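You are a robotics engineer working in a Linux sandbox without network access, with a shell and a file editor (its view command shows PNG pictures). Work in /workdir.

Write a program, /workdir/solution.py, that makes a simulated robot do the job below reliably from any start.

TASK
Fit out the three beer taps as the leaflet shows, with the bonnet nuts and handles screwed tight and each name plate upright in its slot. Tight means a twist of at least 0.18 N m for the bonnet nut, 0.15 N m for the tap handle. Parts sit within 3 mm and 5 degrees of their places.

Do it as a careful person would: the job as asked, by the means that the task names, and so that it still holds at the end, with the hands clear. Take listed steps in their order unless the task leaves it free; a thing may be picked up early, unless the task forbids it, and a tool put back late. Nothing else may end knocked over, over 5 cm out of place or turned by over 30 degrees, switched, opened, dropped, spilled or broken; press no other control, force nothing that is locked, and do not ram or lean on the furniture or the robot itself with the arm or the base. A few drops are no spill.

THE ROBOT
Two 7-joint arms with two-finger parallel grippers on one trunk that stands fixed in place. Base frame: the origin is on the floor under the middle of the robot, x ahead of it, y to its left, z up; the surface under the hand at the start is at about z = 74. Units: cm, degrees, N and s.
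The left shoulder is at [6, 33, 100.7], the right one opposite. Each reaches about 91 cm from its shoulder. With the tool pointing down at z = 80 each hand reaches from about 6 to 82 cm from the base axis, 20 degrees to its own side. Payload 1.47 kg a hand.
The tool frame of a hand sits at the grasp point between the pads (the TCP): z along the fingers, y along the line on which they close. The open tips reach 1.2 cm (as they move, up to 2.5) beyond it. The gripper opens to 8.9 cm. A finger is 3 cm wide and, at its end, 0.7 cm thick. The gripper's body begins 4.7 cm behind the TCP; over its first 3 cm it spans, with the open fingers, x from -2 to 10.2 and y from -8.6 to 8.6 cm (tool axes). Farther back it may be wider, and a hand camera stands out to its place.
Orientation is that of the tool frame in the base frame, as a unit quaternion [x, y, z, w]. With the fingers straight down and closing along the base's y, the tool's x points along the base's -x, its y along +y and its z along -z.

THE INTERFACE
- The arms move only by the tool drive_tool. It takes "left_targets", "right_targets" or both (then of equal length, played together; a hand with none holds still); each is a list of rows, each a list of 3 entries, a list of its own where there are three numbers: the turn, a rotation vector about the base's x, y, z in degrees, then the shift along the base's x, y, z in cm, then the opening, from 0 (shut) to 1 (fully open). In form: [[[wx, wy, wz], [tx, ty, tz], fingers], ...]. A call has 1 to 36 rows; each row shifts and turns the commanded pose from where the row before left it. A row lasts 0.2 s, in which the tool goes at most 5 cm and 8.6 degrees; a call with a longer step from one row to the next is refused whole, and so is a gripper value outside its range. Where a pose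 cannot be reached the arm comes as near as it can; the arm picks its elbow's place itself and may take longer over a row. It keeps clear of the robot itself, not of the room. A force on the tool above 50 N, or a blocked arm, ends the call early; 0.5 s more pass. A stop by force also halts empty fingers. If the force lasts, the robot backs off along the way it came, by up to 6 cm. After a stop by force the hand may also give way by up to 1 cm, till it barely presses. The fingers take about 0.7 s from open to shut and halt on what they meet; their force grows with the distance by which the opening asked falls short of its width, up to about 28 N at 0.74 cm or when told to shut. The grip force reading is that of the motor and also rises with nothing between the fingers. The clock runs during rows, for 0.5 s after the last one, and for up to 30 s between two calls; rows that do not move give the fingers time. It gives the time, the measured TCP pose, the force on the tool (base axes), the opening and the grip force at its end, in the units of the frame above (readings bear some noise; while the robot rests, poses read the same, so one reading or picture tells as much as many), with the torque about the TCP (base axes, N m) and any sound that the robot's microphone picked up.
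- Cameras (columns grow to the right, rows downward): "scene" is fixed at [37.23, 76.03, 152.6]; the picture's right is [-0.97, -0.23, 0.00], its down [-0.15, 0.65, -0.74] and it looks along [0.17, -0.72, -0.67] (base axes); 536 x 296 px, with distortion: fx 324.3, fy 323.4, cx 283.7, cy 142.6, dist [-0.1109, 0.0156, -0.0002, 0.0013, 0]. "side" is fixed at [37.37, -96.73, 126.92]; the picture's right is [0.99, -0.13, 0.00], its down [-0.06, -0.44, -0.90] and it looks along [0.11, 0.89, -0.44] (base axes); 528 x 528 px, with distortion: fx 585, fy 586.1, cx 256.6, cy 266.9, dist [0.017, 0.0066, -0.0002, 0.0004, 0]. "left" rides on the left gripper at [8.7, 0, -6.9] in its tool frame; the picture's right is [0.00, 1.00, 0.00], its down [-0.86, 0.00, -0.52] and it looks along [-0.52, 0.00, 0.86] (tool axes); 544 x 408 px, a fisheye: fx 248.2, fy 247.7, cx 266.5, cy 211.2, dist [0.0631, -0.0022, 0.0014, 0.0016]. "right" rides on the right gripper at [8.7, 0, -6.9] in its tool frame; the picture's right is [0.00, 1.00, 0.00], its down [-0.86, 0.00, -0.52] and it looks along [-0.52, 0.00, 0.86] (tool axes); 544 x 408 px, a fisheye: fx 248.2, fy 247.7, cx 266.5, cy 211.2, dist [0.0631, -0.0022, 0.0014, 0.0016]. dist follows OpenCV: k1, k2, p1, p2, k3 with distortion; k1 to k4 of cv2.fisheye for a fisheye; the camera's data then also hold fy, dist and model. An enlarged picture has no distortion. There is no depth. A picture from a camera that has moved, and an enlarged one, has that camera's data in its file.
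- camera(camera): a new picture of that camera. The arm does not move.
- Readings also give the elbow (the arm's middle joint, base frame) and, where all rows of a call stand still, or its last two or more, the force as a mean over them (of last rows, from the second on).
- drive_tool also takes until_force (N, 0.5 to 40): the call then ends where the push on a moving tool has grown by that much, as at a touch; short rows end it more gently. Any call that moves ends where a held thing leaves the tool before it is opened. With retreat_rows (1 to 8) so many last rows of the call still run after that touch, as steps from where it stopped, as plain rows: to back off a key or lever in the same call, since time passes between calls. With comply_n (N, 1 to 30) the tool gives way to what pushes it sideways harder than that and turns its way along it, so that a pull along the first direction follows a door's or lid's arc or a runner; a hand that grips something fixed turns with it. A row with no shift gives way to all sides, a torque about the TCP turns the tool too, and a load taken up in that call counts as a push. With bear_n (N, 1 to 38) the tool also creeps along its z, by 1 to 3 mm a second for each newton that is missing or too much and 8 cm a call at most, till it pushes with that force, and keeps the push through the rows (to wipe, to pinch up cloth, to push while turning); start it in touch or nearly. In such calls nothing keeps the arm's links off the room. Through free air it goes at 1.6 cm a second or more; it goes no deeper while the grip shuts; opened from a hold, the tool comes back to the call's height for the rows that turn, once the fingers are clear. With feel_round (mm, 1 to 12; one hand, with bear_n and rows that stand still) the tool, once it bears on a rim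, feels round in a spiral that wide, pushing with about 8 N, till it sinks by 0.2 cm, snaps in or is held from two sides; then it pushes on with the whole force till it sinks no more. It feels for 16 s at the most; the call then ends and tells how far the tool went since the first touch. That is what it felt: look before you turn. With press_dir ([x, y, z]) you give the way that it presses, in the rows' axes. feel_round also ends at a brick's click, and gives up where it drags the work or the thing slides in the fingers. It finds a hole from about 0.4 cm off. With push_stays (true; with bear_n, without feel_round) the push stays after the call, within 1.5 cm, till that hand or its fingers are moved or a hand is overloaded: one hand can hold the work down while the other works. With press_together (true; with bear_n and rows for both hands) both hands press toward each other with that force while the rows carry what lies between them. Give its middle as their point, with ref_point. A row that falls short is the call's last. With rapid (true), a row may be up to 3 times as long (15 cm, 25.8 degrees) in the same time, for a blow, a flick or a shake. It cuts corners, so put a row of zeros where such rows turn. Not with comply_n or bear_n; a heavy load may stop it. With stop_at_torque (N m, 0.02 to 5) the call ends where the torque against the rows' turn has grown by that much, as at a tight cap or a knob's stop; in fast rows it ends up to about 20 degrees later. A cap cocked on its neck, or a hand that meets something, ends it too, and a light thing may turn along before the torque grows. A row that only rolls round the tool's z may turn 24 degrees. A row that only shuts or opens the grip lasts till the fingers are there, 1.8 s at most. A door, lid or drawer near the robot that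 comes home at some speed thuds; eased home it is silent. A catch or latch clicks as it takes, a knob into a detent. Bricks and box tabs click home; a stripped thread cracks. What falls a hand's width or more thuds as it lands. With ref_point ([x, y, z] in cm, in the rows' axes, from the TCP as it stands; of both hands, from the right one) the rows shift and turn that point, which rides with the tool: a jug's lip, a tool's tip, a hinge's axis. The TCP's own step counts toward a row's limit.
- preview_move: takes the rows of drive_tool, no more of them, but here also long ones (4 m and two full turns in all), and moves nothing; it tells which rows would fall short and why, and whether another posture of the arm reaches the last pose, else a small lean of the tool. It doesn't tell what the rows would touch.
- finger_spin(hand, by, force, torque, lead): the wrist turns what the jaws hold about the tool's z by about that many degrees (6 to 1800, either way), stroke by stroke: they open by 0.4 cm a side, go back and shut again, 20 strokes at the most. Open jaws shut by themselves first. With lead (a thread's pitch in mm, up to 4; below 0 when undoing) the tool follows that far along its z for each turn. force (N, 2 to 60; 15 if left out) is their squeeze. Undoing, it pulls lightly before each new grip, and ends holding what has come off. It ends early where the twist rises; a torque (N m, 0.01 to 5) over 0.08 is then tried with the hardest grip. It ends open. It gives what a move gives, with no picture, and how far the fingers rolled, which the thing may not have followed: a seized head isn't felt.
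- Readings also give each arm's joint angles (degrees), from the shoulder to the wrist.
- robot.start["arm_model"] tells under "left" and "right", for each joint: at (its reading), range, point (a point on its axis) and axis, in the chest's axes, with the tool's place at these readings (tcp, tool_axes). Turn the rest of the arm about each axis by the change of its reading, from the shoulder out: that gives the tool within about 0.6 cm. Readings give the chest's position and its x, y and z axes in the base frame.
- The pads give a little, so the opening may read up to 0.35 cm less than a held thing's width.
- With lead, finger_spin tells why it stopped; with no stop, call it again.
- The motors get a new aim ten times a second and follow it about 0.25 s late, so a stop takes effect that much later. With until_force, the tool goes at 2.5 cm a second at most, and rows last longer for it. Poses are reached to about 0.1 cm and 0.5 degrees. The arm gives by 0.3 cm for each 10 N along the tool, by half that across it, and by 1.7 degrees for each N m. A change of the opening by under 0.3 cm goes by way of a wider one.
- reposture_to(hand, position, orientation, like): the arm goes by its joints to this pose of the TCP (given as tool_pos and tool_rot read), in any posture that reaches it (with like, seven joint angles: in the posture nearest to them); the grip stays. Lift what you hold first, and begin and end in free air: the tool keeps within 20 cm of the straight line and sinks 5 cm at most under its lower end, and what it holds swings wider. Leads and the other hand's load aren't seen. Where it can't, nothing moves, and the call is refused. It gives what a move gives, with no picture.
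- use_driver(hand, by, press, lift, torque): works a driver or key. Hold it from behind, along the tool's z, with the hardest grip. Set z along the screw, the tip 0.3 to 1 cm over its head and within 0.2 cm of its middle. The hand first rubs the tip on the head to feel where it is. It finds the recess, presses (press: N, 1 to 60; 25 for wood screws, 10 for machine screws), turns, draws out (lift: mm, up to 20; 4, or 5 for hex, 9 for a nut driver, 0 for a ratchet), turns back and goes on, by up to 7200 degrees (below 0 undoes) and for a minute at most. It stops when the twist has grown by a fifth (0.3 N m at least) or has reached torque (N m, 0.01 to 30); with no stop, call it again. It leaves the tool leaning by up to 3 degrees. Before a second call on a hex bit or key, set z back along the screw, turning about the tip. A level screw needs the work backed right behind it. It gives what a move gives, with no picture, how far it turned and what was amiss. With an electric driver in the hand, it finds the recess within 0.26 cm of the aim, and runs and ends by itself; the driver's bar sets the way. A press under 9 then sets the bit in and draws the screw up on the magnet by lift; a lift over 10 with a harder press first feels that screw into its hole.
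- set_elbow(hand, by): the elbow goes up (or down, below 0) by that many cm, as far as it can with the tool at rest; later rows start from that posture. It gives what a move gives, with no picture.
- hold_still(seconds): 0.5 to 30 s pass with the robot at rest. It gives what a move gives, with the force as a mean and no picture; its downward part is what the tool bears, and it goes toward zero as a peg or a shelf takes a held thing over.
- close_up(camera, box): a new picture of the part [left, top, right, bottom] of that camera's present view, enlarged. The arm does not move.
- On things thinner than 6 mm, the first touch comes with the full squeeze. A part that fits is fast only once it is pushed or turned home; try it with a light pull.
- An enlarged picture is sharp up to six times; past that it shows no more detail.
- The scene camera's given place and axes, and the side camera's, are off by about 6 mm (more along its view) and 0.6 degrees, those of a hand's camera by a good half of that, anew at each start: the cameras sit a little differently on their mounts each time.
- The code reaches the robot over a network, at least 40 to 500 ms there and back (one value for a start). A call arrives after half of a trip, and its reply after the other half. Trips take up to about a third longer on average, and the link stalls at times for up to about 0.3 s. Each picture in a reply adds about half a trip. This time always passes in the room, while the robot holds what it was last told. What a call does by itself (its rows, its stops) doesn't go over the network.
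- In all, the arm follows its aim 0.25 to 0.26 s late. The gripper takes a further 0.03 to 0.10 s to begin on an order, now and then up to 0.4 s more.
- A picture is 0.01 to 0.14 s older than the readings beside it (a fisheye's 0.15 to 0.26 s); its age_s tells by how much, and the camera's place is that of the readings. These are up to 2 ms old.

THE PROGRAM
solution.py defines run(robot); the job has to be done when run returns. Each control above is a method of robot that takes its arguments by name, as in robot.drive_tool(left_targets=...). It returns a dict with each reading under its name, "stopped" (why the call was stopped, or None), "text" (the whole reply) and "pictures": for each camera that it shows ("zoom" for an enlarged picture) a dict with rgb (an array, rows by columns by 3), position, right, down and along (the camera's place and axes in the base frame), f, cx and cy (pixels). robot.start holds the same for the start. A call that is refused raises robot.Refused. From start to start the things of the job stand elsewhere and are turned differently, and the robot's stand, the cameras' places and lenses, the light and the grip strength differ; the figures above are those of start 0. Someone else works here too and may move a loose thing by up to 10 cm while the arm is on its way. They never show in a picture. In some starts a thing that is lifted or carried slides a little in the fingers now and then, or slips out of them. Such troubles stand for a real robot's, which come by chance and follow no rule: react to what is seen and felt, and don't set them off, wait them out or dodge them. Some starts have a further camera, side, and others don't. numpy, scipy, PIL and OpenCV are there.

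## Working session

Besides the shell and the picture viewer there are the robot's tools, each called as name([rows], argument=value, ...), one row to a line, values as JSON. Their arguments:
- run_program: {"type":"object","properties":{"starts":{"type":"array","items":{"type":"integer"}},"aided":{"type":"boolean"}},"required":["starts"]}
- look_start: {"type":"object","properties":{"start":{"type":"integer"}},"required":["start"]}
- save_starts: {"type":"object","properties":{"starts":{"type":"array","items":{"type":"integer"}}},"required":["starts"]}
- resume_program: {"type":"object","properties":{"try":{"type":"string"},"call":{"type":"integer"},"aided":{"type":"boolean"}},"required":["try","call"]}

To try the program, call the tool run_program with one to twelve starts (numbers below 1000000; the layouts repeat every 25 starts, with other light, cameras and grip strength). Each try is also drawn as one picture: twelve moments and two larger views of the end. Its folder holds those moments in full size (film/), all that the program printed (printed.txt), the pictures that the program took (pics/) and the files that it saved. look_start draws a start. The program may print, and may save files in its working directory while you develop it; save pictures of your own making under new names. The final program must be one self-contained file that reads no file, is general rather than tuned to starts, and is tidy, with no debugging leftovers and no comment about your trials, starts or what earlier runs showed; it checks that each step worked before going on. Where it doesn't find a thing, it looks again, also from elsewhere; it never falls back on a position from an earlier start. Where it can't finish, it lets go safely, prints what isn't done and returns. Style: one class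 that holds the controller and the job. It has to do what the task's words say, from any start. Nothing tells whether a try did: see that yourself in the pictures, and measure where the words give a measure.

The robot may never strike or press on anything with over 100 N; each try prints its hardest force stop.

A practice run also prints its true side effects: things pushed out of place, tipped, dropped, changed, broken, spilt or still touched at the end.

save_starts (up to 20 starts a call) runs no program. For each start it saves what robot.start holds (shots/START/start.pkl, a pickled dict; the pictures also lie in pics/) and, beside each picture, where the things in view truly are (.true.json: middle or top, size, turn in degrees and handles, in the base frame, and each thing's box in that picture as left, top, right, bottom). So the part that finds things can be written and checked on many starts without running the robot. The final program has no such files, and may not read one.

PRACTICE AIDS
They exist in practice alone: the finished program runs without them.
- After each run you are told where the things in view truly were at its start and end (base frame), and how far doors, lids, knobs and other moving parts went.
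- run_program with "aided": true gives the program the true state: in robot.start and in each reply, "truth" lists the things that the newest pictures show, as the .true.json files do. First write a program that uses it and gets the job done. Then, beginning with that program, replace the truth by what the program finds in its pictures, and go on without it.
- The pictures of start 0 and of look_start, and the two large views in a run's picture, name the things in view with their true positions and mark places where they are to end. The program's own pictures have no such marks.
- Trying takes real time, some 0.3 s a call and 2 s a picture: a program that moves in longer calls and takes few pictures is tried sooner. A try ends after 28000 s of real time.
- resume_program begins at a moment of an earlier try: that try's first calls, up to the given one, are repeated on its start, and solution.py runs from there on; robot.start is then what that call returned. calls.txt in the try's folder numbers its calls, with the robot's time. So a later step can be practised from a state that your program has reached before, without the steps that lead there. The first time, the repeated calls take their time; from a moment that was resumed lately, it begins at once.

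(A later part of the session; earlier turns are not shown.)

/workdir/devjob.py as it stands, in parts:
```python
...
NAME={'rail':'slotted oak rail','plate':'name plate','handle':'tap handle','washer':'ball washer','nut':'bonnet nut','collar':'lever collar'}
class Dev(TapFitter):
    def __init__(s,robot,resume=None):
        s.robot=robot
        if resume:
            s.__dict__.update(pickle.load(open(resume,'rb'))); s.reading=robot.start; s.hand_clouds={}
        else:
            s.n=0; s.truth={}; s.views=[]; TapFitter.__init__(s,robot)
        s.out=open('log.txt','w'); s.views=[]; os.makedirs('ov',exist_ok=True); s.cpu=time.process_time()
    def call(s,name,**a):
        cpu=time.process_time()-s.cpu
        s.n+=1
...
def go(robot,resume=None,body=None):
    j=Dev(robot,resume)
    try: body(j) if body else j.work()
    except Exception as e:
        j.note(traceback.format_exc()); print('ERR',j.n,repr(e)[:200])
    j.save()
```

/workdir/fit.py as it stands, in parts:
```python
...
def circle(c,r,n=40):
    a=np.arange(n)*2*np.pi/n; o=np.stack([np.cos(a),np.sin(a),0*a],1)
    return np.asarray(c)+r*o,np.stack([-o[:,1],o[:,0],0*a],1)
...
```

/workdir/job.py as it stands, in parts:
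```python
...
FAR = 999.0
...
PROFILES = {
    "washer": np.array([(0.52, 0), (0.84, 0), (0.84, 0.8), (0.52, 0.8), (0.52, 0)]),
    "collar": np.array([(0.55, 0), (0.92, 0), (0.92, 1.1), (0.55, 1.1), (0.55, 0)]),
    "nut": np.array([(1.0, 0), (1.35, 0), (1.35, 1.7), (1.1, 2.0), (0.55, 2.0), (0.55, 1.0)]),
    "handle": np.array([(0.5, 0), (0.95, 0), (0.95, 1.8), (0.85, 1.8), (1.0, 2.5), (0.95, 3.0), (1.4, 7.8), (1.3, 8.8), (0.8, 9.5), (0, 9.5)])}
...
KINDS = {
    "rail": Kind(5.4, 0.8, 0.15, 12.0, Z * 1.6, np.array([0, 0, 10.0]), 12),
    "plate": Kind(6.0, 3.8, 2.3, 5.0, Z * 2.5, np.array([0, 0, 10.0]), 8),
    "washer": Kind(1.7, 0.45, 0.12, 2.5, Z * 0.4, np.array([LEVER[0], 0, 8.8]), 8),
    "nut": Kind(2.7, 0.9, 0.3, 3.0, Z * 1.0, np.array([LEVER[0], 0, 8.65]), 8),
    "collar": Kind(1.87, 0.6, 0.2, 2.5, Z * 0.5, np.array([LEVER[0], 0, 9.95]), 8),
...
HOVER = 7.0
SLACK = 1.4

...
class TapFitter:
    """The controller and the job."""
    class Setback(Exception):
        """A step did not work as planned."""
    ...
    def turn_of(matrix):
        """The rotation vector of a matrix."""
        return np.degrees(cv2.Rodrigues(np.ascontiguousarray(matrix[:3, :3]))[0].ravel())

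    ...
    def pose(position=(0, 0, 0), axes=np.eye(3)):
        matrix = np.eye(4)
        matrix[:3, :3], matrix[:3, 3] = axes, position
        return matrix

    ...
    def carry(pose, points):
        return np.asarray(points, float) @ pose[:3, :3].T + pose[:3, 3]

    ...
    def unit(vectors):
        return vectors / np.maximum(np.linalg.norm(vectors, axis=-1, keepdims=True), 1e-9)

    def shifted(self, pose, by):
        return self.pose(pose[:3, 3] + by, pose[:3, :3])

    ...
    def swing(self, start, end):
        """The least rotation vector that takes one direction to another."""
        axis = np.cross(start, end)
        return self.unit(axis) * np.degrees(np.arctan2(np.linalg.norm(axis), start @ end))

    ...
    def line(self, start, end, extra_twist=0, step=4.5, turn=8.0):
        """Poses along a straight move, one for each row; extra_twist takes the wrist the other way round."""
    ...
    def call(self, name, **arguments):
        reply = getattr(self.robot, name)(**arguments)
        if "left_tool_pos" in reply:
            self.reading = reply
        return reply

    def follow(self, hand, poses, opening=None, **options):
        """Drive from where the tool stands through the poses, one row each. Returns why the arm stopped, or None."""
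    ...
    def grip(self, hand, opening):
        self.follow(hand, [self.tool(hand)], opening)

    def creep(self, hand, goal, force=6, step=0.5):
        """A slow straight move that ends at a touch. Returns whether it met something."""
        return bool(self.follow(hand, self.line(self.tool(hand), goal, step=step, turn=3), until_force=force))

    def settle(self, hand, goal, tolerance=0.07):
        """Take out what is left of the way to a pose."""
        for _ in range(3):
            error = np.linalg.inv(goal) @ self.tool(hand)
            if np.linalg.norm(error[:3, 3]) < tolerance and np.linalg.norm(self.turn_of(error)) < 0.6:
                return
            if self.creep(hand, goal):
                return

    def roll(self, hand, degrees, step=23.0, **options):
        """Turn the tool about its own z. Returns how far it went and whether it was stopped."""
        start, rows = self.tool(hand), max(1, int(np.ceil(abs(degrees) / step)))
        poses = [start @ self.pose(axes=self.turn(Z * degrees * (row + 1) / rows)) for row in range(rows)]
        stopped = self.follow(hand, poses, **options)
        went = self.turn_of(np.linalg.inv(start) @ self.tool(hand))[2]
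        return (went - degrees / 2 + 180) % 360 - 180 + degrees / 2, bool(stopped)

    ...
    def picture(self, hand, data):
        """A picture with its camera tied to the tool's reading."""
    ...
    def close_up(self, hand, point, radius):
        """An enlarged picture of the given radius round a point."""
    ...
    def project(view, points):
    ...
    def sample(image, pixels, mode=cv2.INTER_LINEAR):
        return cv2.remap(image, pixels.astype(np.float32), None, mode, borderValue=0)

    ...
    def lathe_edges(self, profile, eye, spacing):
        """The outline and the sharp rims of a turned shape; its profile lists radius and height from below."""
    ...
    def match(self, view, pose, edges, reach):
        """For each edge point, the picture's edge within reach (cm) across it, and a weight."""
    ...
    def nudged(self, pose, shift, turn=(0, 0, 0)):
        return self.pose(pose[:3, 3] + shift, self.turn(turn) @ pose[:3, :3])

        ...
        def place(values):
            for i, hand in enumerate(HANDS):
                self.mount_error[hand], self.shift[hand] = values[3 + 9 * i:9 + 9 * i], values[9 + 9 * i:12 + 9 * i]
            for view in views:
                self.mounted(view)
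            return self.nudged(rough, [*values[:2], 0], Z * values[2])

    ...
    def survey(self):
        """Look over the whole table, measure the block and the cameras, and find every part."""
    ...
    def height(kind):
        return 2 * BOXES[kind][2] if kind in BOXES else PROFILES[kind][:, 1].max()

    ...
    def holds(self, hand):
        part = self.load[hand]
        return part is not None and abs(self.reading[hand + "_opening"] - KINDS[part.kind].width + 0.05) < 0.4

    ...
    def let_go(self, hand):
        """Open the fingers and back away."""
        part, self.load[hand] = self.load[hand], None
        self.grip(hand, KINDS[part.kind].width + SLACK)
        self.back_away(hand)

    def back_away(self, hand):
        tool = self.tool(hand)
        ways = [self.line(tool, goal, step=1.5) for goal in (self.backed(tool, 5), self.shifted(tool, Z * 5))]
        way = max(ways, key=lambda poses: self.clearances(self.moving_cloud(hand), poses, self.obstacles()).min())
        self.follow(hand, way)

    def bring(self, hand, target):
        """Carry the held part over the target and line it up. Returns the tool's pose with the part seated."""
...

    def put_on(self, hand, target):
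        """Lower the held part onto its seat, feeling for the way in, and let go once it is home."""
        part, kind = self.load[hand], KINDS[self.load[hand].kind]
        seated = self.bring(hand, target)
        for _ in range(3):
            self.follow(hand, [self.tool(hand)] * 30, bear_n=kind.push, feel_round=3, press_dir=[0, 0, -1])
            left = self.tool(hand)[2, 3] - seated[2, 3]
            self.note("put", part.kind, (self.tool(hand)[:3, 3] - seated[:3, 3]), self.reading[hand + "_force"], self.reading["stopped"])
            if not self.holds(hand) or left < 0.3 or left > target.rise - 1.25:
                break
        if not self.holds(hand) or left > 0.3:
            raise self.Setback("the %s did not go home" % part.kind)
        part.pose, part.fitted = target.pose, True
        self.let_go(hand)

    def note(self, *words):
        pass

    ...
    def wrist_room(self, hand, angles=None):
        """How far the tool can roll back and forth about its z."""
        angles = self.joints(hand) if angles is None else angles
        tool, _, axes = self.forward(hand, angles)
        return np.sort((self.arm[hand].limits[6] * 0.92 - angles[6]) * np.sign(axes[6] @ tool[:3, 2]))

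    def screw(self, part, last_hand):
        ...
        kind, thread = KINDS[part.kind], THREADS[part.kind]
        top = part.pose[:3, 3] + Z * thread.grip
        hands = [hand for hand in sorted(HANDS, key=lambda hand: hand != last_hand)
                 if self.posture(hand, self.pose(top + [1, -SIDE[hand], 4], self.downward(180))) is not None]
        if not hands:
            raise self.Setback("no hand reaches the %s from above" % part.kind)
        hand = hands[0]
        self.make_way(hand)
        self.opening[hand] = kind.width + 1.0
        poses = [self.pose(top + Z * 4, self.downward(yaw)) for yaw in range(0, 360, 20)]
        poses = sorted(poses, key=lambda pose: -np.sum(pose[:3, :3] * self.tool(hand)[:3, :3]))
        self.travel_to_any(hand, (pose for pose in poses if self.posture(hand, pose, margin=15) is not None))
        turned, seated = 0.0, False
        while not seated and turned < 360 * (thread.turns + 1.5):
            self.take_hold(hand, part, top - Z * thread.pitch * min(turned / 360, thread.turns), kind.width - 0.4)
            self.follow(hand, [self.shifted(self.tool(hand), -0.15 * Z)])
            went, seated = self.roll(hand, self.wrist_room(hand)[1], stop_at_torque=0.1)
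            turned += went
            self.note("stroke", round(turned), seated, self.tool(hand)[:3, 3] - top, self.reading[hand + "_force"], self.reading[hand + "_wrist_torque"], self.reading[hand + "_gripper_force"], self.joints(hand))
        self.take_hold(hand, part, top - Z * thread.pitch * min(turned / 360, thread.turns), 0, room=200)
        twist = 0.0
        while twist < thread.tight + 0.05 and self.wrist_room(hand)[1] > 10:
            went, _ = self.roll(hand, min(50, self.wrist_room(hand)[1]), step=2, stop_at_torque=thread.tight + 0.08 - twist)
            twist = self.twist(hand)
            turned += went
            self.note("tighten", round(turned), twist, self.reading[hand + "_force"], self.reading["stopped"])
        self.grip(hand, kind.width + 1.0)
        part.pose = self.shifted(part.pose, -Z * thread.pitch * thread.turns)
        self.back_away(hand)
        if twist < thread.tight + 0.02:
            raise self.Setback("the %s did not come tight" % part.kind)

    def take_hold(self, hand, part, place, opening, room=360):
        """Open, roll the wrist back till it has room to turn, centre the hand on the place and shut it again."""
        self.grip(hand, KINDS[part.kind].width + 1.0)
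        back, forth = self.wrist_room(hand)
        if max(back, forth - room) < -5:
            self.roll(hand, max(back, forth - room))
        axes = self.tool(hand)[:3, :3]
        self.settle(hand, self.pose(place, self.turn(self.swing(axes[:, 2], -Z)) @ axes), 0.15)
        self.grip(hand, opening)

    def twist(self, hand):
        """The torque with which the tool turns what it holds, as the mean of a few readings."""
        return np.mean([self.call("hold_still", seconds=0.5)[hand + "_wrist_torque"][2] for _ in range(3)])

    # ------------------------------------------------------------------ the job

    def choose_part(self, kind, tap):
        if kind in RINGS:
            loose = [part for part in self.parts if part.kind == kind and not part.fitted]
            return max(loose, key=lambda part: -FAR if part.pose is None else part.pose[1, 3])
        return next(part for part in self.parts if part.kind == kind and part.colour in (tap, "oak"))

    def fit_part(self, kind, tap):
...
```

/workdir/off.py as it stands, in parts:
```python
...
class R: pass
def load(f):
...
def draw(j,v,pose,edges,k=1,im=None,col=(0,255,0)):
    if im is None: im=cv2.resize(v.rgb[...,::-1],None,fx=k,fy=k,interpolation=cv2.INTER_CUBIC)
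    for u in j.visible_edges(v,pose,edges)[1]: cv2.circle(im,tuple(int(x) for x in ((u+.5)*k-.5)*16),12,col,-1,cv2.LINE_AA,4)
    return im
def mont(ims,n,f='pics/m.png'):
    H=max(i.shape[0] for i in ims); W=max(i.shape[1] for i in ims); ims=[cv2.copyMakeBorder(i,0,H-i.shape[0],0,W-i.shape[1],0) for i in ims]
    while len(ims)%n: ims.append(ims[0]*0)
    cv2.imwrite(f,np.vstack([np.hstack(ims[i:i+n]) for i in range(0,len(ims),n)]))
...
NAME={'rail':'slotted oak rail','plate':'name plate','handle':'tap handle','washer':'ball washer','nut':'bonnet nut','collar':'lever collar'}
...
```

```bash
cd /workdir && python - <<'EOF'
s=open('job.py').read()
def rep(a,b,new):
    global s
    i=s.index(a); k=s.index(b,i); s=s[:i]+new+s[k:]
rep("    def settle(self","    def roll(self",'''    def settle(self, hand, goal, tolerance=0.12):
        """Take out what is left of the way to a pose; the joints stick and slip, so each step stays short of it."""
        for _ in range(3):
            tool = self.tool(hand)
            shift, turn = goal[:3, 3] - tool[:3, 3], self.turn_of(goal @ np.linalg.inv(tool))
            distance = np.linalg.norm(shift)
            if distance < tolerance and np.linalg.norm(turn) < 0.7:
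                return
            if self.creep(hand, self.nudged(tool, shift - self.unit(shift) * min(0.3 * distance, 0.08), turn)):
                return

''')
rep("    def put_on(self","    def note(self",'''    def put_on(self, hand, target):
        """Lower the held part onto its seat, feeling for the way in, and let go once it is home."""
        part, kind = self.load[hand], KINDS[self.load[hand].kind]
        seated = self.bring(hand, target)
        self.creep(hand, self.shifted(seated, -0.3 * Z), force=4, step=0.3)
        for _ in range(3):
            if not self.holds(hand) or self.tool(hand)[2, 3] < seated[2, 3] + 0.25:
                break
            self.follow(hand, [self.tool(hand)] * 4, bear_n=kind.push, feel_round=3, press_dir=[0, 0, -1])
        self.note("put", part.kind, (self.tool(hand)[:3, 3] - seated[:3, 3]))
        if not self.holds(hand) or self.tool(hand)[2, 3] > seated[2, 3] + 0.35:
            raise self.Setback("the %s did not go home" % part.kind)
        part.pose, part.fitted = target.pose, True
        self.let_go(hand)

''')
rep("        turned, seated = 0.0, False","    def take_hold(",'''        turned, seated = 0.0, False
        for _ in range(12):
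            self.take_hold(hand, part, top - Z * thread.pitch * turned / 360)
            if seated or turned > 360 * thread.turns - 200:
                break
            self.follow(hand, [self.shifted(self.tool(hand), -0.15 * Z)], kind.width - 0.4)
            went, seated = self.roll(hand, min(self.wrist_room(hand)[1], 360 * thread.turns - 120 - turned), stop_at_torque=0.12)
            turned += went
            self.note("stroke", round(turned), seated)
        for _ in range(3):
            reply = self.call("finger_spin", hand=hand, by=360, force=15, torque=thread.tight + 0.08, lead=10 * thread.pitch)
            self.note("spin", {k: v for k, v in reply.items() if not k.startswith(("left", "right", "chest", "text", "truth"))})
            self.opening[hand] = reply[hand + "_opening"]
            self.close_up(hand, top, 4)
            self.note("true", [t for t in self.truth if np.linalg.norm(np.array(t["centre"][:2]) - top[:2]) < 1.5])
            if reply["stopped"] or "tight" in reply["text"] or "torque" in reply["text"].replace("wrist_torque", ""):
                break
        part.pose = self.shifted(part.pose, -Z * thread.pitch * thread.turns)
        self.back_away(hand)

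''')
rep("    def take_hold(","    # ------------------------------------------------------------------ the job",'''    def take_hold(self, hand, part, place):
        """Open, roll the wrist back as far as it goes and centre the hand on the place."""
        self.opening[hand] = KINDS[part.kind].width + SLACK
        if self.reading[hand + "_opening"] < self.opening[hand] - 0.3:
            self.grip(hand, self.opening[hand])
        self.roll(hand, min(0, self.wrist_room(hand)[0]))
        axes = self.tool(hand)[:3, :3]
        self.settle(hand, self.pose(place, self.turn(self.swing(axes[:, 2], -Z)) @ axes), 0.17)

''')
s=s.replace("SLACK = 1.4","SLACK = 1.1").replace("self.opening[hand] = kind.width + 1.0","self.opening[hand] = kind.width + SLACK")
open('job.py','w').write(s)
d=open('devjob.py').read()
d=d.replace("        s.n+=1\n","        s.n+=1\n        if s.n>s.cap or time.time()-s.t0>s.limit: raise RuntimeError('cap')\n").replace("s.out=open(","s.t0=time.time(); s.out=open(").replace("class Dev(TapFitter):\n","class Dev(TapFitter):\n    cap=900; limit=2700\n")
open('devjob.py','w').write(d)
EOF
cat > solution.py <<'EOF'
import sys; sys.path.insert(0,'/workdir')
from devjob import *
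def body(j):
    j.survey()
    for k,t in [('washer','red'),('nut','red'),('collar','red'),('handle','red'),('washer','blue'),('nut','blue'),('collar','blue'),('handle','blue')]:
        j.fit_part(k,t)
def run(robot): go(robot,body=body)
EOF
grep -n "close_up(hand, top" job.py
```

```text
1295:            self.close_up(hand, top, 4)
```

run_program(starts=[8,11,6], aided=true)

```text
start 8: the program ran to its end; ended at 650 s after 291 calls; force stops 0; side effects: none; picture: runs/021_start8/film.png
truly, at the start (base frame, cm): slotted oak rail middle [39.3, 9.7, 74.8], turned -96.0 degrees; ball washer middle [39.7, 44.9, 74.4], turned 147.0 degrees; lever collar middle [30.4, 5.3, 74.5], turned 140.0 degrees; name plate middle [62.0, -26.0, 77.6], turned -90.0 degrees; ball washer middle [28.9, 16.2, 74.4], turned 104.0 degrees; lever collar middle [47.4, 24.4, 74.5], turned 127.0 degrees; name plate middle [52.0, -16.0, 77.6], turned -90.0 degrees; ball washer middle [46.5, 28.6, 74.4], turned 127.0 degrees; lever collar middle [38.9, 32.7, 74.5], turned -91.0 degrees; name plate middle [57.0, -21.0, 77.6], turned -90.0 degrees; bonnet nut middle [55.6, -34.8, 75.0], turned 96.0 degrees; tap handle middle [55.1, 43.9, 79.6], turned 168.0 degrees; bonnet nut middle [45.9, -19.4, 75.0], turned -70.0 degrees; tap handle middle [31.1, 21.7, 78.7], turned 99.0 degrees; bonnet nut middle [81.5, -8.2, 75.0], turned -111.0 degrees; tap handle middle [47.2, 16.8, 78.7], turned -71.0 degrees
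truly, at the end (base frame, cm): slotted oak rail middle [39.3, 9.7, 74.8], turned -96.0 degrees; ball washer middle [51.9, 21.0, 83.2], turned 147.0 degrees; lever collar middle [30.4, 5.3, 74.5], turned 140.0 degrees; name plate middle [62.0, -26.0, 77.6], turned -90.0 degrees; ball washer middle [28.9, 16.2, 74.4], turned 104.0 degrees; lever collar middle [51.8, 1.0, 84.5], turned 69.0 degrees; name plate middle [52.0, -16.0, 77.6], turned -90.0 degrees; ball washer middle [51.9, 1.0, 83.2], turned 128.0 degrees; lever collar middle [51.8, 21.1, 84.5], turned -91.0 degrees; name plate middle [57.0, -21.0, 77.6], turned -90.0 degrees; bonnet nut middle [55.6, -34.8, 75.0], turned 96.0 degrees; tap handle middle [51.8, 21.0, 89.8], turned 149.0 degrees; bonnet nut middle [51.8, 1.0, 83.0], turned -79.0 degrees; tap handle middle [31.1, 21.7, 78.7], turned 99.0 degrees; bonnet nut middle [51.8, 21.0, 83.0], turned -133.0 degrees; tap handle middle [51.8, 1.0, 89.8], turned -87.0 degrees

start 11: the program ran to its end; ended at 720 s after 288 calls; force stops 0; side effects: none; picture: runs/021_start11/film.png
truly, at the start (base frame, cm): slotted oak rail middle [46.0, -10.2, 74.8], turned -88.0 degrees; ball washer middle [53.6, 36.6, 74.4], turned 146.0 degrees; lever collar middle [41.0, 36.7, 74.5], turned -135.0 degrees; name plate middle [67.0, -36.0, 77.6], turned -90.0 degrees; ball washer middle [54.2, 52.2, 74.4], turned 146.0 degrees; lever collar middle [39.5, 8.7, 74.5], turned -3.0 degrees; name plate middle [57.0, -26.0, 77.6], turned -90.0 degrees; ball washer middle [65.0, 48.5, 74.4], turned 178.0 degrees; lever collar middle [53.1, 21.6, 74.5], turned -75.0 degrees; name plate middle [62.0, -31.0, 77.6], turned -90.0 degrees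; bonnet nut middle [38.4, -14.8, 75.0], turned 163.0 degrees; tap handle middle [54.4, 5.0, 78.7], turned 134.0 degrees; bonnet nut middle [43.1, -40.9, 75.0], turned -80.0 degrees; tap handle middle [37.3, 25.3, 78.7], turned 74.0 degrees; bonnet nut middle [58.3, -18.3, 75.0], turned 174.0 degrees; tap handle middle [40.3, 32.0, 78.7], turned 7.0 degrees
truly, at the end (base frame, cm): slotted oak rail middle [46.0, -10.2, 74.8], turned -88.0 degrees; ball washer middle [53.6, 36.6, 74.4], turned 146.0 degrees; lever collar middle [56.7, 11.0, 84.5], turned -136.0 degrees; name plate middle [67.0, -36.0, 77.6], turned -90.0 degrees; ball washer middle [56.7, 11.0, 83.2], turned 148.0 degrees; lever collar middle [39.5, 8.7, 74.5], turned -3.0 degrees; name plate middle [57.0, -26.0, 77.6], turned -90.0 degrees; ball washer middle [56.9, -8.9, 83.2], turned 161.0 degrees; lever collar middle [56.8, -9.0, 84.5], turned -75.0 degrees; name plate middle [62.0, -31.0, 77.6], turned -90.0 degrees; bonnet nut middle [56.8, 11.0, 83.0], turned 141.0 degrees; tap handle middle [56.8, 11.0, 89.8], turned 118.0 degrees; bonnet nut middle [43.1, -40.9, 75.0], turned -80.0 degrees; tap handle middle [37.3, 25.3, 78.7], turned 74.0 degrees; bonnet nut middle [56.8, -9.0, 83.0], turned 151.0 degrees; tap handle middle [56.8, -9.0, 89.8], turned -9.0 degrees

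start 6: the program ran to its end; ended at 657 s after 287 calls; force stops 0; side effects: none; picture: runs/021_start6/film.png
truly, at the start (base frame, cm): slotted oak rail middle [35.8, 5.4, 74.8], turned 83.0 degrees; ball washer middle [46.8, 38.6, 74.4], turned -99.0 degrees; lever collar middle [44.4, 44.6, 74.5], turned -45.0 degrees; name plate middle [62.0, -36.0, 77.6], turned -90.0 degrees; ball washer middle [56.0, 23.4, 74.4], turned 76.0 degrees; lever collar middle [39.2, 33.8, 74.5], turned 36.0 degrees; name plate middle [52.0, -26.0, 77.6], turned -90.0 degrees; ball washer middle [42.6, 28.7, 74.4], turned 40.0 degrees; lever collar middle [47.9, 51.1, 74.5], turned -46.0 degrees; name plate middle [57.0, -31.0, 77.6], turned -90.0 degrees; bonnet nut middle [71.4, -19.8, 75.0], turned 110.0 degrees; tap handle middle [31.3, 29.3, 78.7], turned 71.0 degrees; bonnet nut middle [47.8, -18.9, 75.0], turned 10.0 degrees; tap handle middle [35.9, 36.8, 78.7], turned 10.0 degrees; bonnet nut middle [79.4, -23.4, 75.0], turned -151.0 degrees; tap handle middle [57.8, 40.6, 79.6], turned 28.0 degrees
truly, at the end (base frame, cm): slotted oak rail middle [35.8, 5.4, 74.8], turned 83.0 degrees; ball washer middle [51.8, 11.1, 83.2], turned -98.0 degrees; lever collar middle [51.8, -8.9, 84.5], turned -46.0 degrees; name plate middle [62.0, -36.0, 77.6], turned -90.0 degrees; ball washer middle [56.0, 23.4, 74.4], turned 76.0 degrees; lever collar middle [39.2, 33.8, 74.5], turned 36.0 degrees; name plate middle [52.0, -26.0, 77.6], turned -90.0 degrees; ball washer middle [51.8, -9.0, 83.2], turned 39.0 degrees; lever collar middle [51.7, 11.0, 84.5], turned -48.0 degrees; name plate middle [57.0, -31.0, 77.6], turned -90.0 degrees; bonnet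 nut middle [51.8, -9.0, 83.0], turned 88.0 degrees; tap handle middle [51.8, 11.0, 89.8], turned 50.0 degrees; bonnet nut middle [51.8, 11.0, 83.0], turned -12.0 degrees; tap handle middle [35.9, 36.8, 78.7], turned 10.0 degrees; bonnet nut middle [79.4, -23.4, 75.0], turned -151.0 degrees; tap handle middle [51.8, -9.0, 89.8], turned 12.0 degrees
```

```bash
cd /workdir; for s in 8 11 6; do echo S$s; grep  " spin \| true \[{\| put \|finger" runs/021_start$s/log.txt | sed "s/'size.*'yaw/yaw/; s/'name': //g" | cut -c1-330 | grep -v "put \|true \[{" ; done; grep " put " runs/021_start*/log.txt | cut -d: -f2 | awk '{printf "%s %s%s%s%s; ", $4,$5,$6,$7,$8}'
```

```text
S8
   #106 t244.5 cpu0.0 finger l rows0 {'by': 360, 'force': 15, 'torque': 0.26, 'lead': 1.08} rel[-8.01  9.99 10.79] z[ 0.    0.01 -1.  ] op4.08 F[0.3, -0.1, -0.3] M[0.0, 0.0, 0.01] j[ 16  10  -1 126   0  44  47] the twist at the wrist rose to the torque asked for ['fingers rolled: 162.0', 'strokes: 3', 'stopped: the twist at the 
#106 t244.5 spin {'stopped': 'the twist at the wrist rose to the torque asked for', 'clock': 244.5, 'fingers rolled': 162.0, 'strokes': 3, 'pictures': {}}
   #163 t364.8 cpu0.0 finger l rows0 {'by': 360, 'force': 15, 'torque': 0.22999999999999998, 'lead': 1.5} rel[-7.96 10.01 19.58] z[-0. -0. -1.] op4.09 F[-0.4, 1.2, 0.1] M[0.0, -0.01, -0.01] j[ 11   3   4 119   0  58 139] the twist at the wrist rose to the torque asked for ['fingers rolled: 32.0', 'strokes: 2', 'stopped: the twis
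#163 t364.8 spin {'stopped': 'the twist at the wrist rose to the torque asked for', 'clock': 364.8, 'fingers rolled': 32.0, 'strokes': 2, 'pictures': {}}
   #230 t509.1 cpu0.0 finger r rows0 {'by': 360, 'force': 15, 'torque': 0.26, 'lead': 1.08} rel[ -7.94 -10.    10.88] z[ 0.  0. -1.] op4.07 F[0.0, -0.8, -0.3] M[0.03, 0.02, 0.0] j[ 11  30  30 102 -18  53 -68] the twist at the wrist rose to the torque asked for ['fingers rolled: 138.0', 'strokes: 3', 'stopped: the twist at the wr
#230 t509.1 spin {'stopped': 'the twist at the wrist rose to the torque asked for', 'clock': 509.1, 'fingers rolled': 138.0, 'strokes': 3, 'pictures': {}}
   #289 t648.0 cpu0.0 finger l rows0 {'by': 360, 'force': 15, 'torque': 0.22999999999999998, 'lead': 1.5} rel[-7.96 -9.97 19.52] z[ 0.01  0.   -1.  ] op4.07 F[0.1, -0.2, 0.2] M[-0.02, -0.02, 0.01] j[ 33  18   3  99  -1  62 151] the twist at the wrist rose to the torque asked for ['fingers rolled: 41.0', 'strokes: 2', 'stopped: t
#289 t648.0 spin {'stopped': 'the twist at the wrist rose to the torque asked for', 'clock': 648.0, 'fingers rolled': 41.0, 'strokes': 2, 'pictures': {}}
S11
   #103 t264.9 cpu0.0 finger r rows0 {'by': 360, 'force': 15, 'torque': 0.26, 'lead': 1.08} rel[-7.96  9.86 10.81] z[ 0.    0.01 -1.  ] op4.09 F[0.4, 0.1, 0.4] M[-0.02, 0.02, 0.01] j[ 41  48   0  68   0  65 -26] the twist at the wrist rose to the torque asked for ['fingers rolled: 162.0', 'strokes: 3', 'stopped: the twist at the
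#103 t264.9 spin {'stopped': 'the twist at the wrist rose to the torque asked for', 'clock': 264.9, 'fingers rolled': 162.0, 'strokes': 3, 'pictures': {}}
   #159 t396.3 cpu0.0 finger l rows0 {'by': 360, 'force': 15, 'torque': 0.22999999999999998, 'lead': 1.5} rel[-7.93  9.99 19.54] z[ 0. -0. -1.] op4.08 F[0.0, -0.1, 0.4] M[0.0, -0.01, -0.02] j[ 32  18 -10 100   4  62 152] the twist at the wrist rose to the torque asked for ['fingers rolled: 42.0', 'strokes: 2', 'stopped: the twis
#159 t396.3 spin {'stopped': 'the twist at the wrist rose to the torque asked for', 'clock': 396.3, 'fingers rolled': 42.0, 'strokes': 2, 'pictures': {}}
   #228 t571.5 cpu0.0 finger r rows0 {'by': 360, 'force': 15, 'torque': 0.26, 'lead': 1.08} rel[ -7.93 -10.04  10.81] z[-0.01 -0.01 -1.  ] op4.06 F[-1.0, -0.8, 0.4] M[-0.04, -0.03, 0.02] j[  1  29  28 103 -17  53 -66] the twist at the wrist rose to the torque asked for ['fingers rolled: 137.0', 'strokes: 3', 'stopped: the twist 
#228 t571.5 spin {'stopped': 'the twist at the wrist rose to the torque asked for', 'clock': 571.5, 'fingers rolled': 137.0, 'strokes': 3, 'pictures': {}}
   #286 t718.0 cpu0.0 finger l rows0 {'by': 360, 'force': 15, 'torque': 0.22999999999999998, 'lead': 1.5} rel[ -7.9  -10.05  19.62] z[ 0.  0. -1.] op4.1 F[0.3, 0.7, 0.4] M[-0.01, -0.01, -0.05] j[ 49  42 -16  63  11  76 156] the twist at the wrist rose to the torque asked for ['fingers rolled: 41.0', 'strokes: 2', 'stopped: the t
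#286 t718.0 spin {'stopped': 'the twist at the wrist rose to the torque asked for', 'clock': 718.0, 'fingers rolled': 41.0, 'strokes': 2, 'pictures': {}}
S6
   #102 t238.2 cpu0.0 finger r rows0 {'by': 360, 'force': 15, 'torque': 0.26, 'lead': 1.08} rel[-7.93  9.96 10.94] z[-0.01  0.01 -1.  ] op4.06 F[-0.1, 0.9, 0.0] M[0.01, -0.01, 0.0] j[ 30  40  19  82 -13  60 -72] the twist at the wrist rose to the torque asked for ['fingers rolled: 113.0', 'strokes: 3', 'stopped: the twist at the
#102 t238.2 spin {'stopped': 'the twist at the wrist rose to the torque asked for', 'clock': 238.2, 'fingers rolled': 113.0, 'strokes': 3, 'pictures': {}}
   #159 t370.4 cpu0.0 finger l rows0 {'by': 360, 'force': 15, 'torque': 0.22999999999999998, 'lead': 1.5} rel[-7.91 10.03 19.52] z[-0.  0. -1.] op4.07 F[0.0, 0.6, -0.4] M[0.01, 0.04, -0.04] j[ 22   9   3 112  -1  60 142] the twist at the wrist rose to the torque asked for ['fingers rolled: 31.0', 'strokes: 2', 'stopped: the twis
#159 t370.4 spin {'stopped': 'the twist at the wrist rose to the torque asked for', 'clock': 370.4, 'fingers rolled': 31.0, 'strokes': 2, 'pictures': {}}
   #227 t524.0 cpu0.0 finger r rows0 {'by': 360, 'force': 15, 'torque': 0.26, 'lead': 1.08} rel[-7.92 -9.99 10.92] z[ 0.   -0.01 -1.  ] op4.13 F[-1.0, 0.4, 0.0] M[0.0, -0.01, 0.03] j[ 19  18   9 115  -4  48 -62] the twist at the wrist rose to the torque asked for ['fingers rolled: 138.0', 'strokes: 3', 'stopped: the twist at the
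#227 t524.0 spin {'stopped': 'the twist at the wrist rose to the torque asked for', 'clock': 524.0, 'fingers rolled': 138.0, 'strokes': 3, 'pictures': {}}
   #285 t655.0 cpu0.0 finger l rows0 {'by': 360, 'force': 15, 'torque': 0.22999999999999998, 'lead': 1.5} rel[-7.91 -9.98 19.61] z[ 0.01  0.   -1.  ] op4.08 F[0.4, -0.3, -0.1] M[-0.01, 0.01, 0.02] j[ 41  31   3  80  -2  69 156] the twist at the wrist rose to the torque asked for ['fingers rolled: 31.0', 'strokes: 2', 'stopped: t
#285 t655.0 spin {'stopped': 'the twist at the wrist rose to the torque asked for', 'clock': 655.0, 'fingers rolled': 31.0, 'strokes': 2, 'pictures': {}}
washer [-0.03-0.08-0.07]; nut [0.04-0.070.13]; collar [-0.09-0.09-0.02]; handle [0.-0.18-0.11]; washer [0.18-0.17-0.25]; nut [0.01-0.120.18]; collar [-0.010.090.11]; handle [0.12-0.24-0.16]; washer [0.08-0.14-0.08]; nut [0.03-0.010.13]; collar [-0.02-0.020.07]; handle [0.08-0.43-0.19]; washer [0.14-0.26-0.17]; nut [-0.06-0.010.08]; collar [0.070.060.13]; handle [0.21-0.28-0.12]; washer [0.12-0.15-0.1; nut [0.05-0.050.09]; collar [0.0.030.06]; handle [-0.18-0.16-0.07]; washer [-0.04-0.19-0.09]; nut [-0.03-0.070.18]; collar [-0.09-0.120.02]; handle [-0.37-0.1-0.13]; 
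```

```bash
cd /workdir && grep "seen" runs/021_start{8,6}/log.txt | cut -d' ' -f1,4- | cut -c18-140; grep -c . runs/021_start8/log.txt; grep stroke runs/021_start8/log.txt | grep -v "spin\|finger" | cut -d' ' -f4- | tr '\n' ';'; python - <<'EOF'
import cv2,glob,numpy as np
f=sorted(glob.glob('/workdir/runs/021_start8/ov/*.jpg'))[:8]
im=[cv2.resize(cv2.imread(x),(500,500)) for x in f]
cv2.imwrite('/workdir/pics/m.png',np.vstack([np.hstack(im[0::2]),np.hstack(im[1::2])]))
EOF
```

```text
og.txt:#42 washer  1.00 moved [0.16 0.02 0.01] [-0.01 -0.   -0.  ] true [ 0.02 -0.07 -0.01]
og.txt:#50 washer held 0.89 moved [ 0.06 -0.22 -0.14] [ 1.53 -0.03  0.02] true [-0.08  0.14  0.09]
og.txt:#59 nut  0.85 moved [-0.2   0.    0.04] [ 0.01  0.01 -0.  ] true [-0.12 -0.06 -0.04]
og.txt:#66 nut held 0.92 moved [-0.02 -0.08  0.02] [ 0.13 -0.14 -0.  ] true [-0.09  0.06 -0.14]
og.txt:#110 collar  1.00 moved [-0.07  0.08  0.01] [-0.  0. -0.] true [ 0.05 -0.04 -0.06]
og.txt:#118 collar held 0.97 moved [ 0.04 -0.04  0.01] [ 0.41 -0.93  0.01] true [ 0.06  0.02 -0.03]
og.txt:#125 handle  0.72 moved [-0.32 -0.22 -0.01] [0.03 0.04 0.  ] true [ 0.2   0.07 -0.04]
og.txt:#133 handle held 0.70 moved [ 0.1   0.03 -0.07] [ 0.66 -0.76 -0.  ] true [0.18 0.08 0.02]
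og.txt:#167 washer  1.00 moved [ 0.1  -0.1   0.01] [-0.01  0.   -0.  ] true [-0.02 -0.05 -0.01]
og.txt:#175 washer held 0.92 moved [-0.01 -0.18 -0.15] [ 0.8  -0.29  0.  ] true [0.08 0.11 0.1 ]
og.txt:#183 nut  0.81 moved [ 0.22 -0.16  0.  ] [ 0.01 -0.   -0.  ] true [-0.14  0.   -0.  ]
og.txt:#191 nut held 0.92 moved [-0.03 -0.1   0.11] [ 0.19 -0.02  0.  ] true [-0.08  0.02 -0.08]
og.txt:#235 collar  1.00 moved [0.11 0.16 0.01] [-0.01 -0.01 -0.  ] true [-0.03 -0.01 -0.06]
og.txt:#243 collar held 0.99 moved [ 0.02 -0.11 -0.04] [ 0.67 -0.25  0.  ] true [0.07 0.15 0.05]
og.txt:#252 handle  0.71 moved [-0.25  0.18 -0.  ] [0.02 0.02 0.  ] true [ 0.23  0.07 -0.05]
og.txt:#259 handle held 0.68 moved [ 0.1  -0.01 -0.12] [ 0.37 -1.23 -0.01] true [0.3  0.04 0.1 ]
og.txt:#40 washer  1.00 moved [ 0.18 -0.01  0.01] [-0.01 -0.   -0.  ] true [-0.08  0.07 -0.01]
og.txt:#48 washer held 0.91 moved [ 0.07 -0.12 -0.09] [ 1.68 -0.1   0.  ] true [-0.12  0.16  0.08]
og.txt:#56 nut  0.82 moved [-0.11  0.15  0.  ] [ 0.01  0.01 -0.  ] true [ 0.01  0.01 -0.  ]
og.txt:#63 nut held 0.93 moved [0.05 0.   0.04] [-0.01  0.04  0.  ] true [-0.01 -0.01 -0.02]
og.txt:#107 collar  0.99 moved [ 0.02 -0.04  0.01] [-0.01  0.   -0.  ] true [-0.02  0.   -0.06]
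og.txt:#115 collar held 0.99 moved [ 0.06 -0.01  0.03] [ 1.12 -0.07 -0.01] true [-0.05  0.06 -0.07]
og.txt:#122 handle  0.68 moved [-0.35 -0.02  0.  ] [ 0.01 -0.03 -0.  ] true [-0.05  0.28 -0.05]
og.txt:#129 handle held 0.71 moved [ 0.13 -0.06 -0.16] [ 0.69 -0.54 -0.01] true [-0.08  0.32  0.18]
og.txt:#163 washer  1.00 moved [0.15 0.   0.01] [-0.01 -0.   -0.  ] true [-0.05  0.06 -0.01]
og.txt:#170 washer held 0.90 moved [ 0.1  -0.16 -0.22] [0.52 0.16 0.  ] true [-0.13  0.25  0.18]
og.txt:#178 nut  0.85 moved [ 0.07 -0.16  0.  ] [ 0.01 -0.01  0.  ] true [ 0.03  0.02 -0.  ]
og.txt:#187 nut held 0.93 moved [-0.03 -0.03  0.08] [ 0.44  0.26 -0.  ] true [ 0.08 -0.   -0.08]
og.txt:#232 collar  0.98 moved [ 0.13 -0.02  0.01] [-0.01 -0.   -0.  ] true [-0.03  0.08 -0.06]
og.txt:#239 collar held 1.00 moved [0.   0.07 0.1 ] [ 1.32  0.71 -0.  ] true [-0.09  0.04 -0.08]
og.txt:#245 handle  0.69 moved [ 0.27 -0.05  0.01] [0.01 0.03 0.  ] true [-0.17  0.11 -0.06]
og.txt:#253 handle held 0.67 moved [ 0.08 -0.07 -0.08] [-0.38 -0.17  0.  ] true [-0.15  0.14  0.02]
315
321 False;637 False;955 False;1272 False;1589 False;1905 False;2040 False;322 False;644 False;967 False;1289 False;1428 False;303 False;605 False;906 False;1208 False;1508 False;1808 False;2041 False;320 False;628 False;938 False;1247 False;1429 False;
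```

View /workdir/pics/m.png

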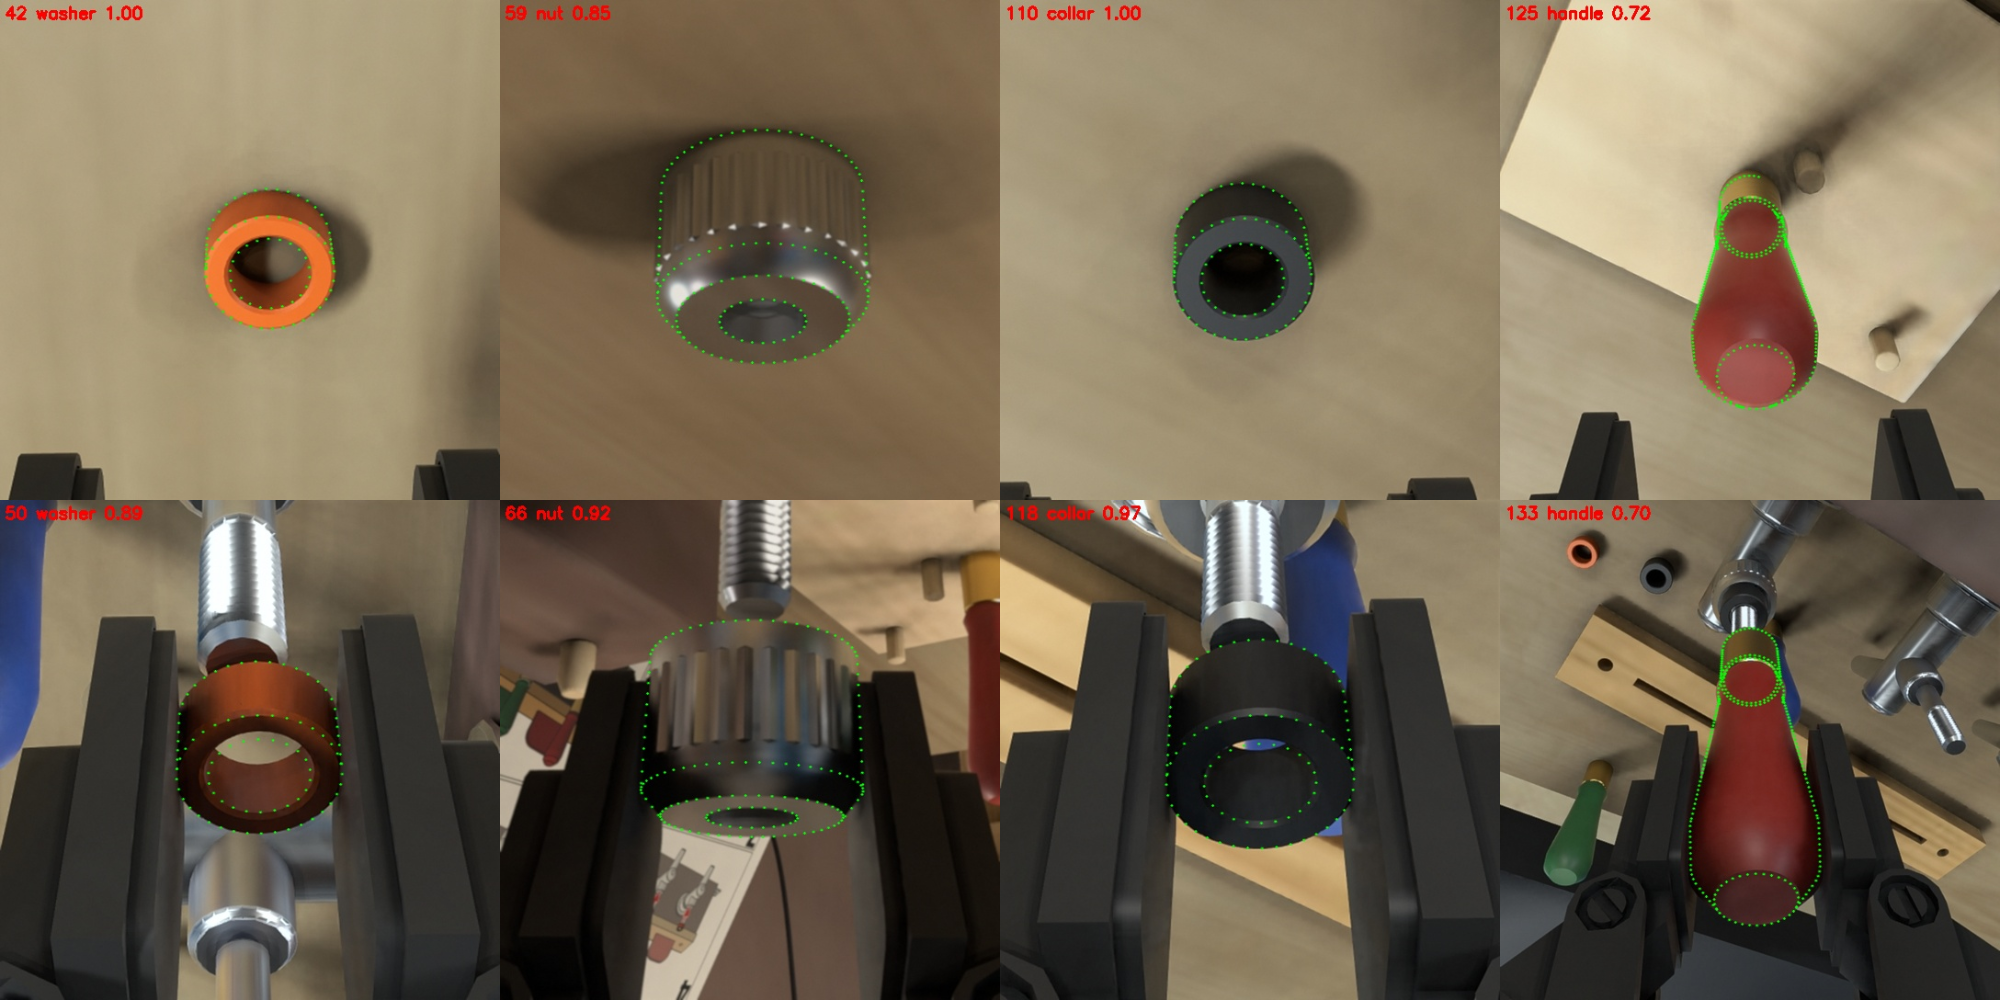

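```bash
cd /workdir && cat > t14.py <<'EOF'
from off import *
from scipy.optimize import least_squares
from scipy.spatial import cKDTree
import job
views={k:[] for k in PROFILES}
for d in glob.glob('runs/021_*'):
    D=pickle.load(open(d+'/log.pkl','rb')); r=R(); r.start=D['start']; j=TapFitter(r)
    ck=pickle.load(open(sorted(glob.glob(d+'/ck*.pkl'))[0],'rb')); j.mount_error,j.shift=ck['mount_error'],ck['shift']
    for e in D['log']:
        if e.get('kind') in PROFILES:
            j.reading=e['reading']; v=j.picture(e['hand'],e['data']); k=e['kind']
            if e['held']: v.depth[:]=FAR
            c=j.carry(e['pose'],Z*j.height(k)/2); t=min((np.array(t['centre']) for t in e['truth'] if t['name']==NAME[k]),key=lambda t:np.linalg.norm(t-c))
            if k=='collar': t[2]+=.05
            if k=='handle': t[2]+=.05
            P=j.shifted(j.pose(e['pose'][:3,3],e['old'][:3,:3]),t-c); views[k].append((v,P,e['held']))
M={'washer':(lambda a:[(a[0],0),(a[1],0),(a[1],a[2]),(a[0],a[2]),(a[0],0)],[.55,.84,.8]),
   'collar':(lambda a:[(a[0],0),(a[1],0),(a[1],a[2]),(a[0],a[2]),(a[0],0)],[.55,.92,1.1]),
   'nut':(lambda a:[(1,0),(a[0],0),(a[0],a[1]),(a[2],a[3]),(a[4],2),(a[5],2),(a[5],1)],[1.35,1.6,1.25,1.85,1.1,.55]),
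   'handle':(lambda a:[(.5,0),(a[0],0),(a[0],a[1]),(a[2],a[1]+.3),(a[3],3.2),(a[4],5),(a[5],6.8),(a[6],7.8),(a[7],8.6),(a[8],9.2),(a[9],9.5),(0,9.5)],[.9,1.6,.92,.95,1.1,1.3,1.4,1.35,1.1,.8])}
ims=[]
for k,(mk,a) in M.items():
    a=np.array(a,float); V=views[k]; off=np.zeros((len(V),3)); a0=a.copy()
    for reach in(.25,.15,.1,.08):
        ms=[j.match(v,j.shifted(P,o),lambda eye:j.lathe_edges(mk(a),eye,.15),reach) for (v,P,h),o in zip(V,off)]
        def res(x):
            out=[]
            for (v,P,h),o,m in zip(V,x[len(a):].reshape(-1,3),ms):
                Q=j.shifted(P,o); rows=j.lathe_edges(mk(x[:len(a)]),j.carry(np.linalg.inv(Q),v.eye),.05); px=j.project(v,j.carry(Q,rows[:,:3]))
                tn=j.unit(j.project(v,j.carry(Q,rows[:,:3]+.01*j.unit(rows[:,3:])))-px); i=cKDTree(px).query(m.pixels)[1]; d=m.pixels-px[i]
                out.append(m.weights*(d[:,0]*tn[i,1]-d[:,1]*tn[i,0])/m.scale/.03)
            return np.concatenate(out+[x[len(a):]/.06*4,(x[:len(a)]-a0)/.2])
        x=least_squares(res,np.r_[a,off.ravel()],loss='soft_l1',diff_step=None,max_nfev=8,x_scale=.1).x; a=x[:len(a)]; off=x[len(a):].reshape(-1,3)
    print(k,np.array(mk(a)).round(3).tolist(),abs(off).mean(0))
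    for i in(0,1):
        v,P,h=V[i]; ims.append(cv2.resize(draw(j,v,j.shifted(P,off[i]),lambda eye:j.lathe_edges(mk(a),eye,.15)),(500,500)))
mont(ims[::2]+ims[1::2],4)
EOF
time python t14.py
```

```text
washer [[0.554, 0.0], [0.844, 0.0], [0.844, 0.741], [0.554, 0.741], [0.554, 0.0]] [0.05 0.05 0.01]
collar [[0.551, 0.0], [0.937, 0.0], [0.937, 1.054], [0.551, 1.054], [0.551, 0.0]] [0.04 0.04 0.03]
nut [[1.0, 0.0], [1.35, 0.0], [1.35, 1.688], [1.165, 1.948], [1.101, 2.0], [0.558, 2.0], [0.558, 1.0]] [0.06 0.01 0.04]
handle [[0.5, 0.0], [0.944, 0.0], [0.944, 2.272], [1.052, 2.572], [0.918, 3.2], [1.049, 5.0], [1.243, 6.8], [1.369, 7.8], [1.374, 8.6], [1.181, 9.2], [0.808, 9.5], [0.0, 9.5]] [0.07 0.05 0.02]
real	2m25.114s
user	2m31.390s
sys	0m1.587s
```

```bash
cd /workdir && cat > t15.py <<'EOF'
from off import *
ims=[]
pr=np.array([(0.5, 0), (0.9, 0), (0.9, 1.6), (0.85, 2.5), (0.92, 3.2), (1.05, 5.0),(1.24,6.8), (1.38, 7.8), (1.38, 8.6), (1.18, 9.2), (0.8, 9.5), (0, 9.5)])
for d in ['runs/021_start8','runs/021_start11']:
    D=pickle.load(open(d+'/log.pkl','rb')); r=R(); r.start=D['start']; j=TapFitter(r)
    ck=pickle.load(open(sorted(glob.glob(d+'/ck*.pkl'))[0],'rb')); j.mount_error,j.shift=ck['mount_error'],ck['shift']
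    for e in D['log']:
        if e.get('kind')=='handle':
            j.reading=e['reading']; v=j.picture(e['hand'],e['data']); k='handle'
            c=j.carry(e['pose'],Z*j.height(k)/2); t=min((np.array(t['centre']) for t in e['truth'] if t['name']==NAME[k]),key=lambda t:np.linalg.norm(t-c))+Z*.05
            P=j.shifted(j.pose(e['pose'][:3,3],e['old'][:3,:3]),t-c)
            # unwrap: image on the plane through the axis that faces the eye
            eye=j.carry(np.linalg.inv(P),v.eye); side=j.unit(np.cross(Z,eye)); zz,rr=np.meshgrid(np.arange(10.5,-1.5,-.0125),np.arange(-1.6,1.6,.0125),indexing='ij')
            px=j.project(v,j.carry(P,zz[...,None]*Z+rr[...,None]*side)); im=np.ascontiguousarray(j.sample(v.rgb,px)[...,::-1])
            im=np.clip(im*1.4,0,255).astype(np.uint8)
            for z in range(11): cv2.line(im,(0,int((10.5-z)*80)),(12,int((10.5-z)*80)),(255,255,255)); cv2.putText(im,str(z),(14,int((10.5-z)*80)+4),0,.4,(255,255,255))
            rows=j.lathe_edges(pr,eye,.2)[:,:3]; n=np.cross(side,Z); s=(-eye@n)/((rows-eye)@n); q=eye+s[:,None]*(rows-eye)
            for a in q: cv2.circle(im,(int((a@side+1.6)*80),int((10.5-a[2])*80)),1,(0,255,0),-1)
            ims.append(im)
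mont(ims,8)
EOF
python t15.py
```

```text
(no output)
```

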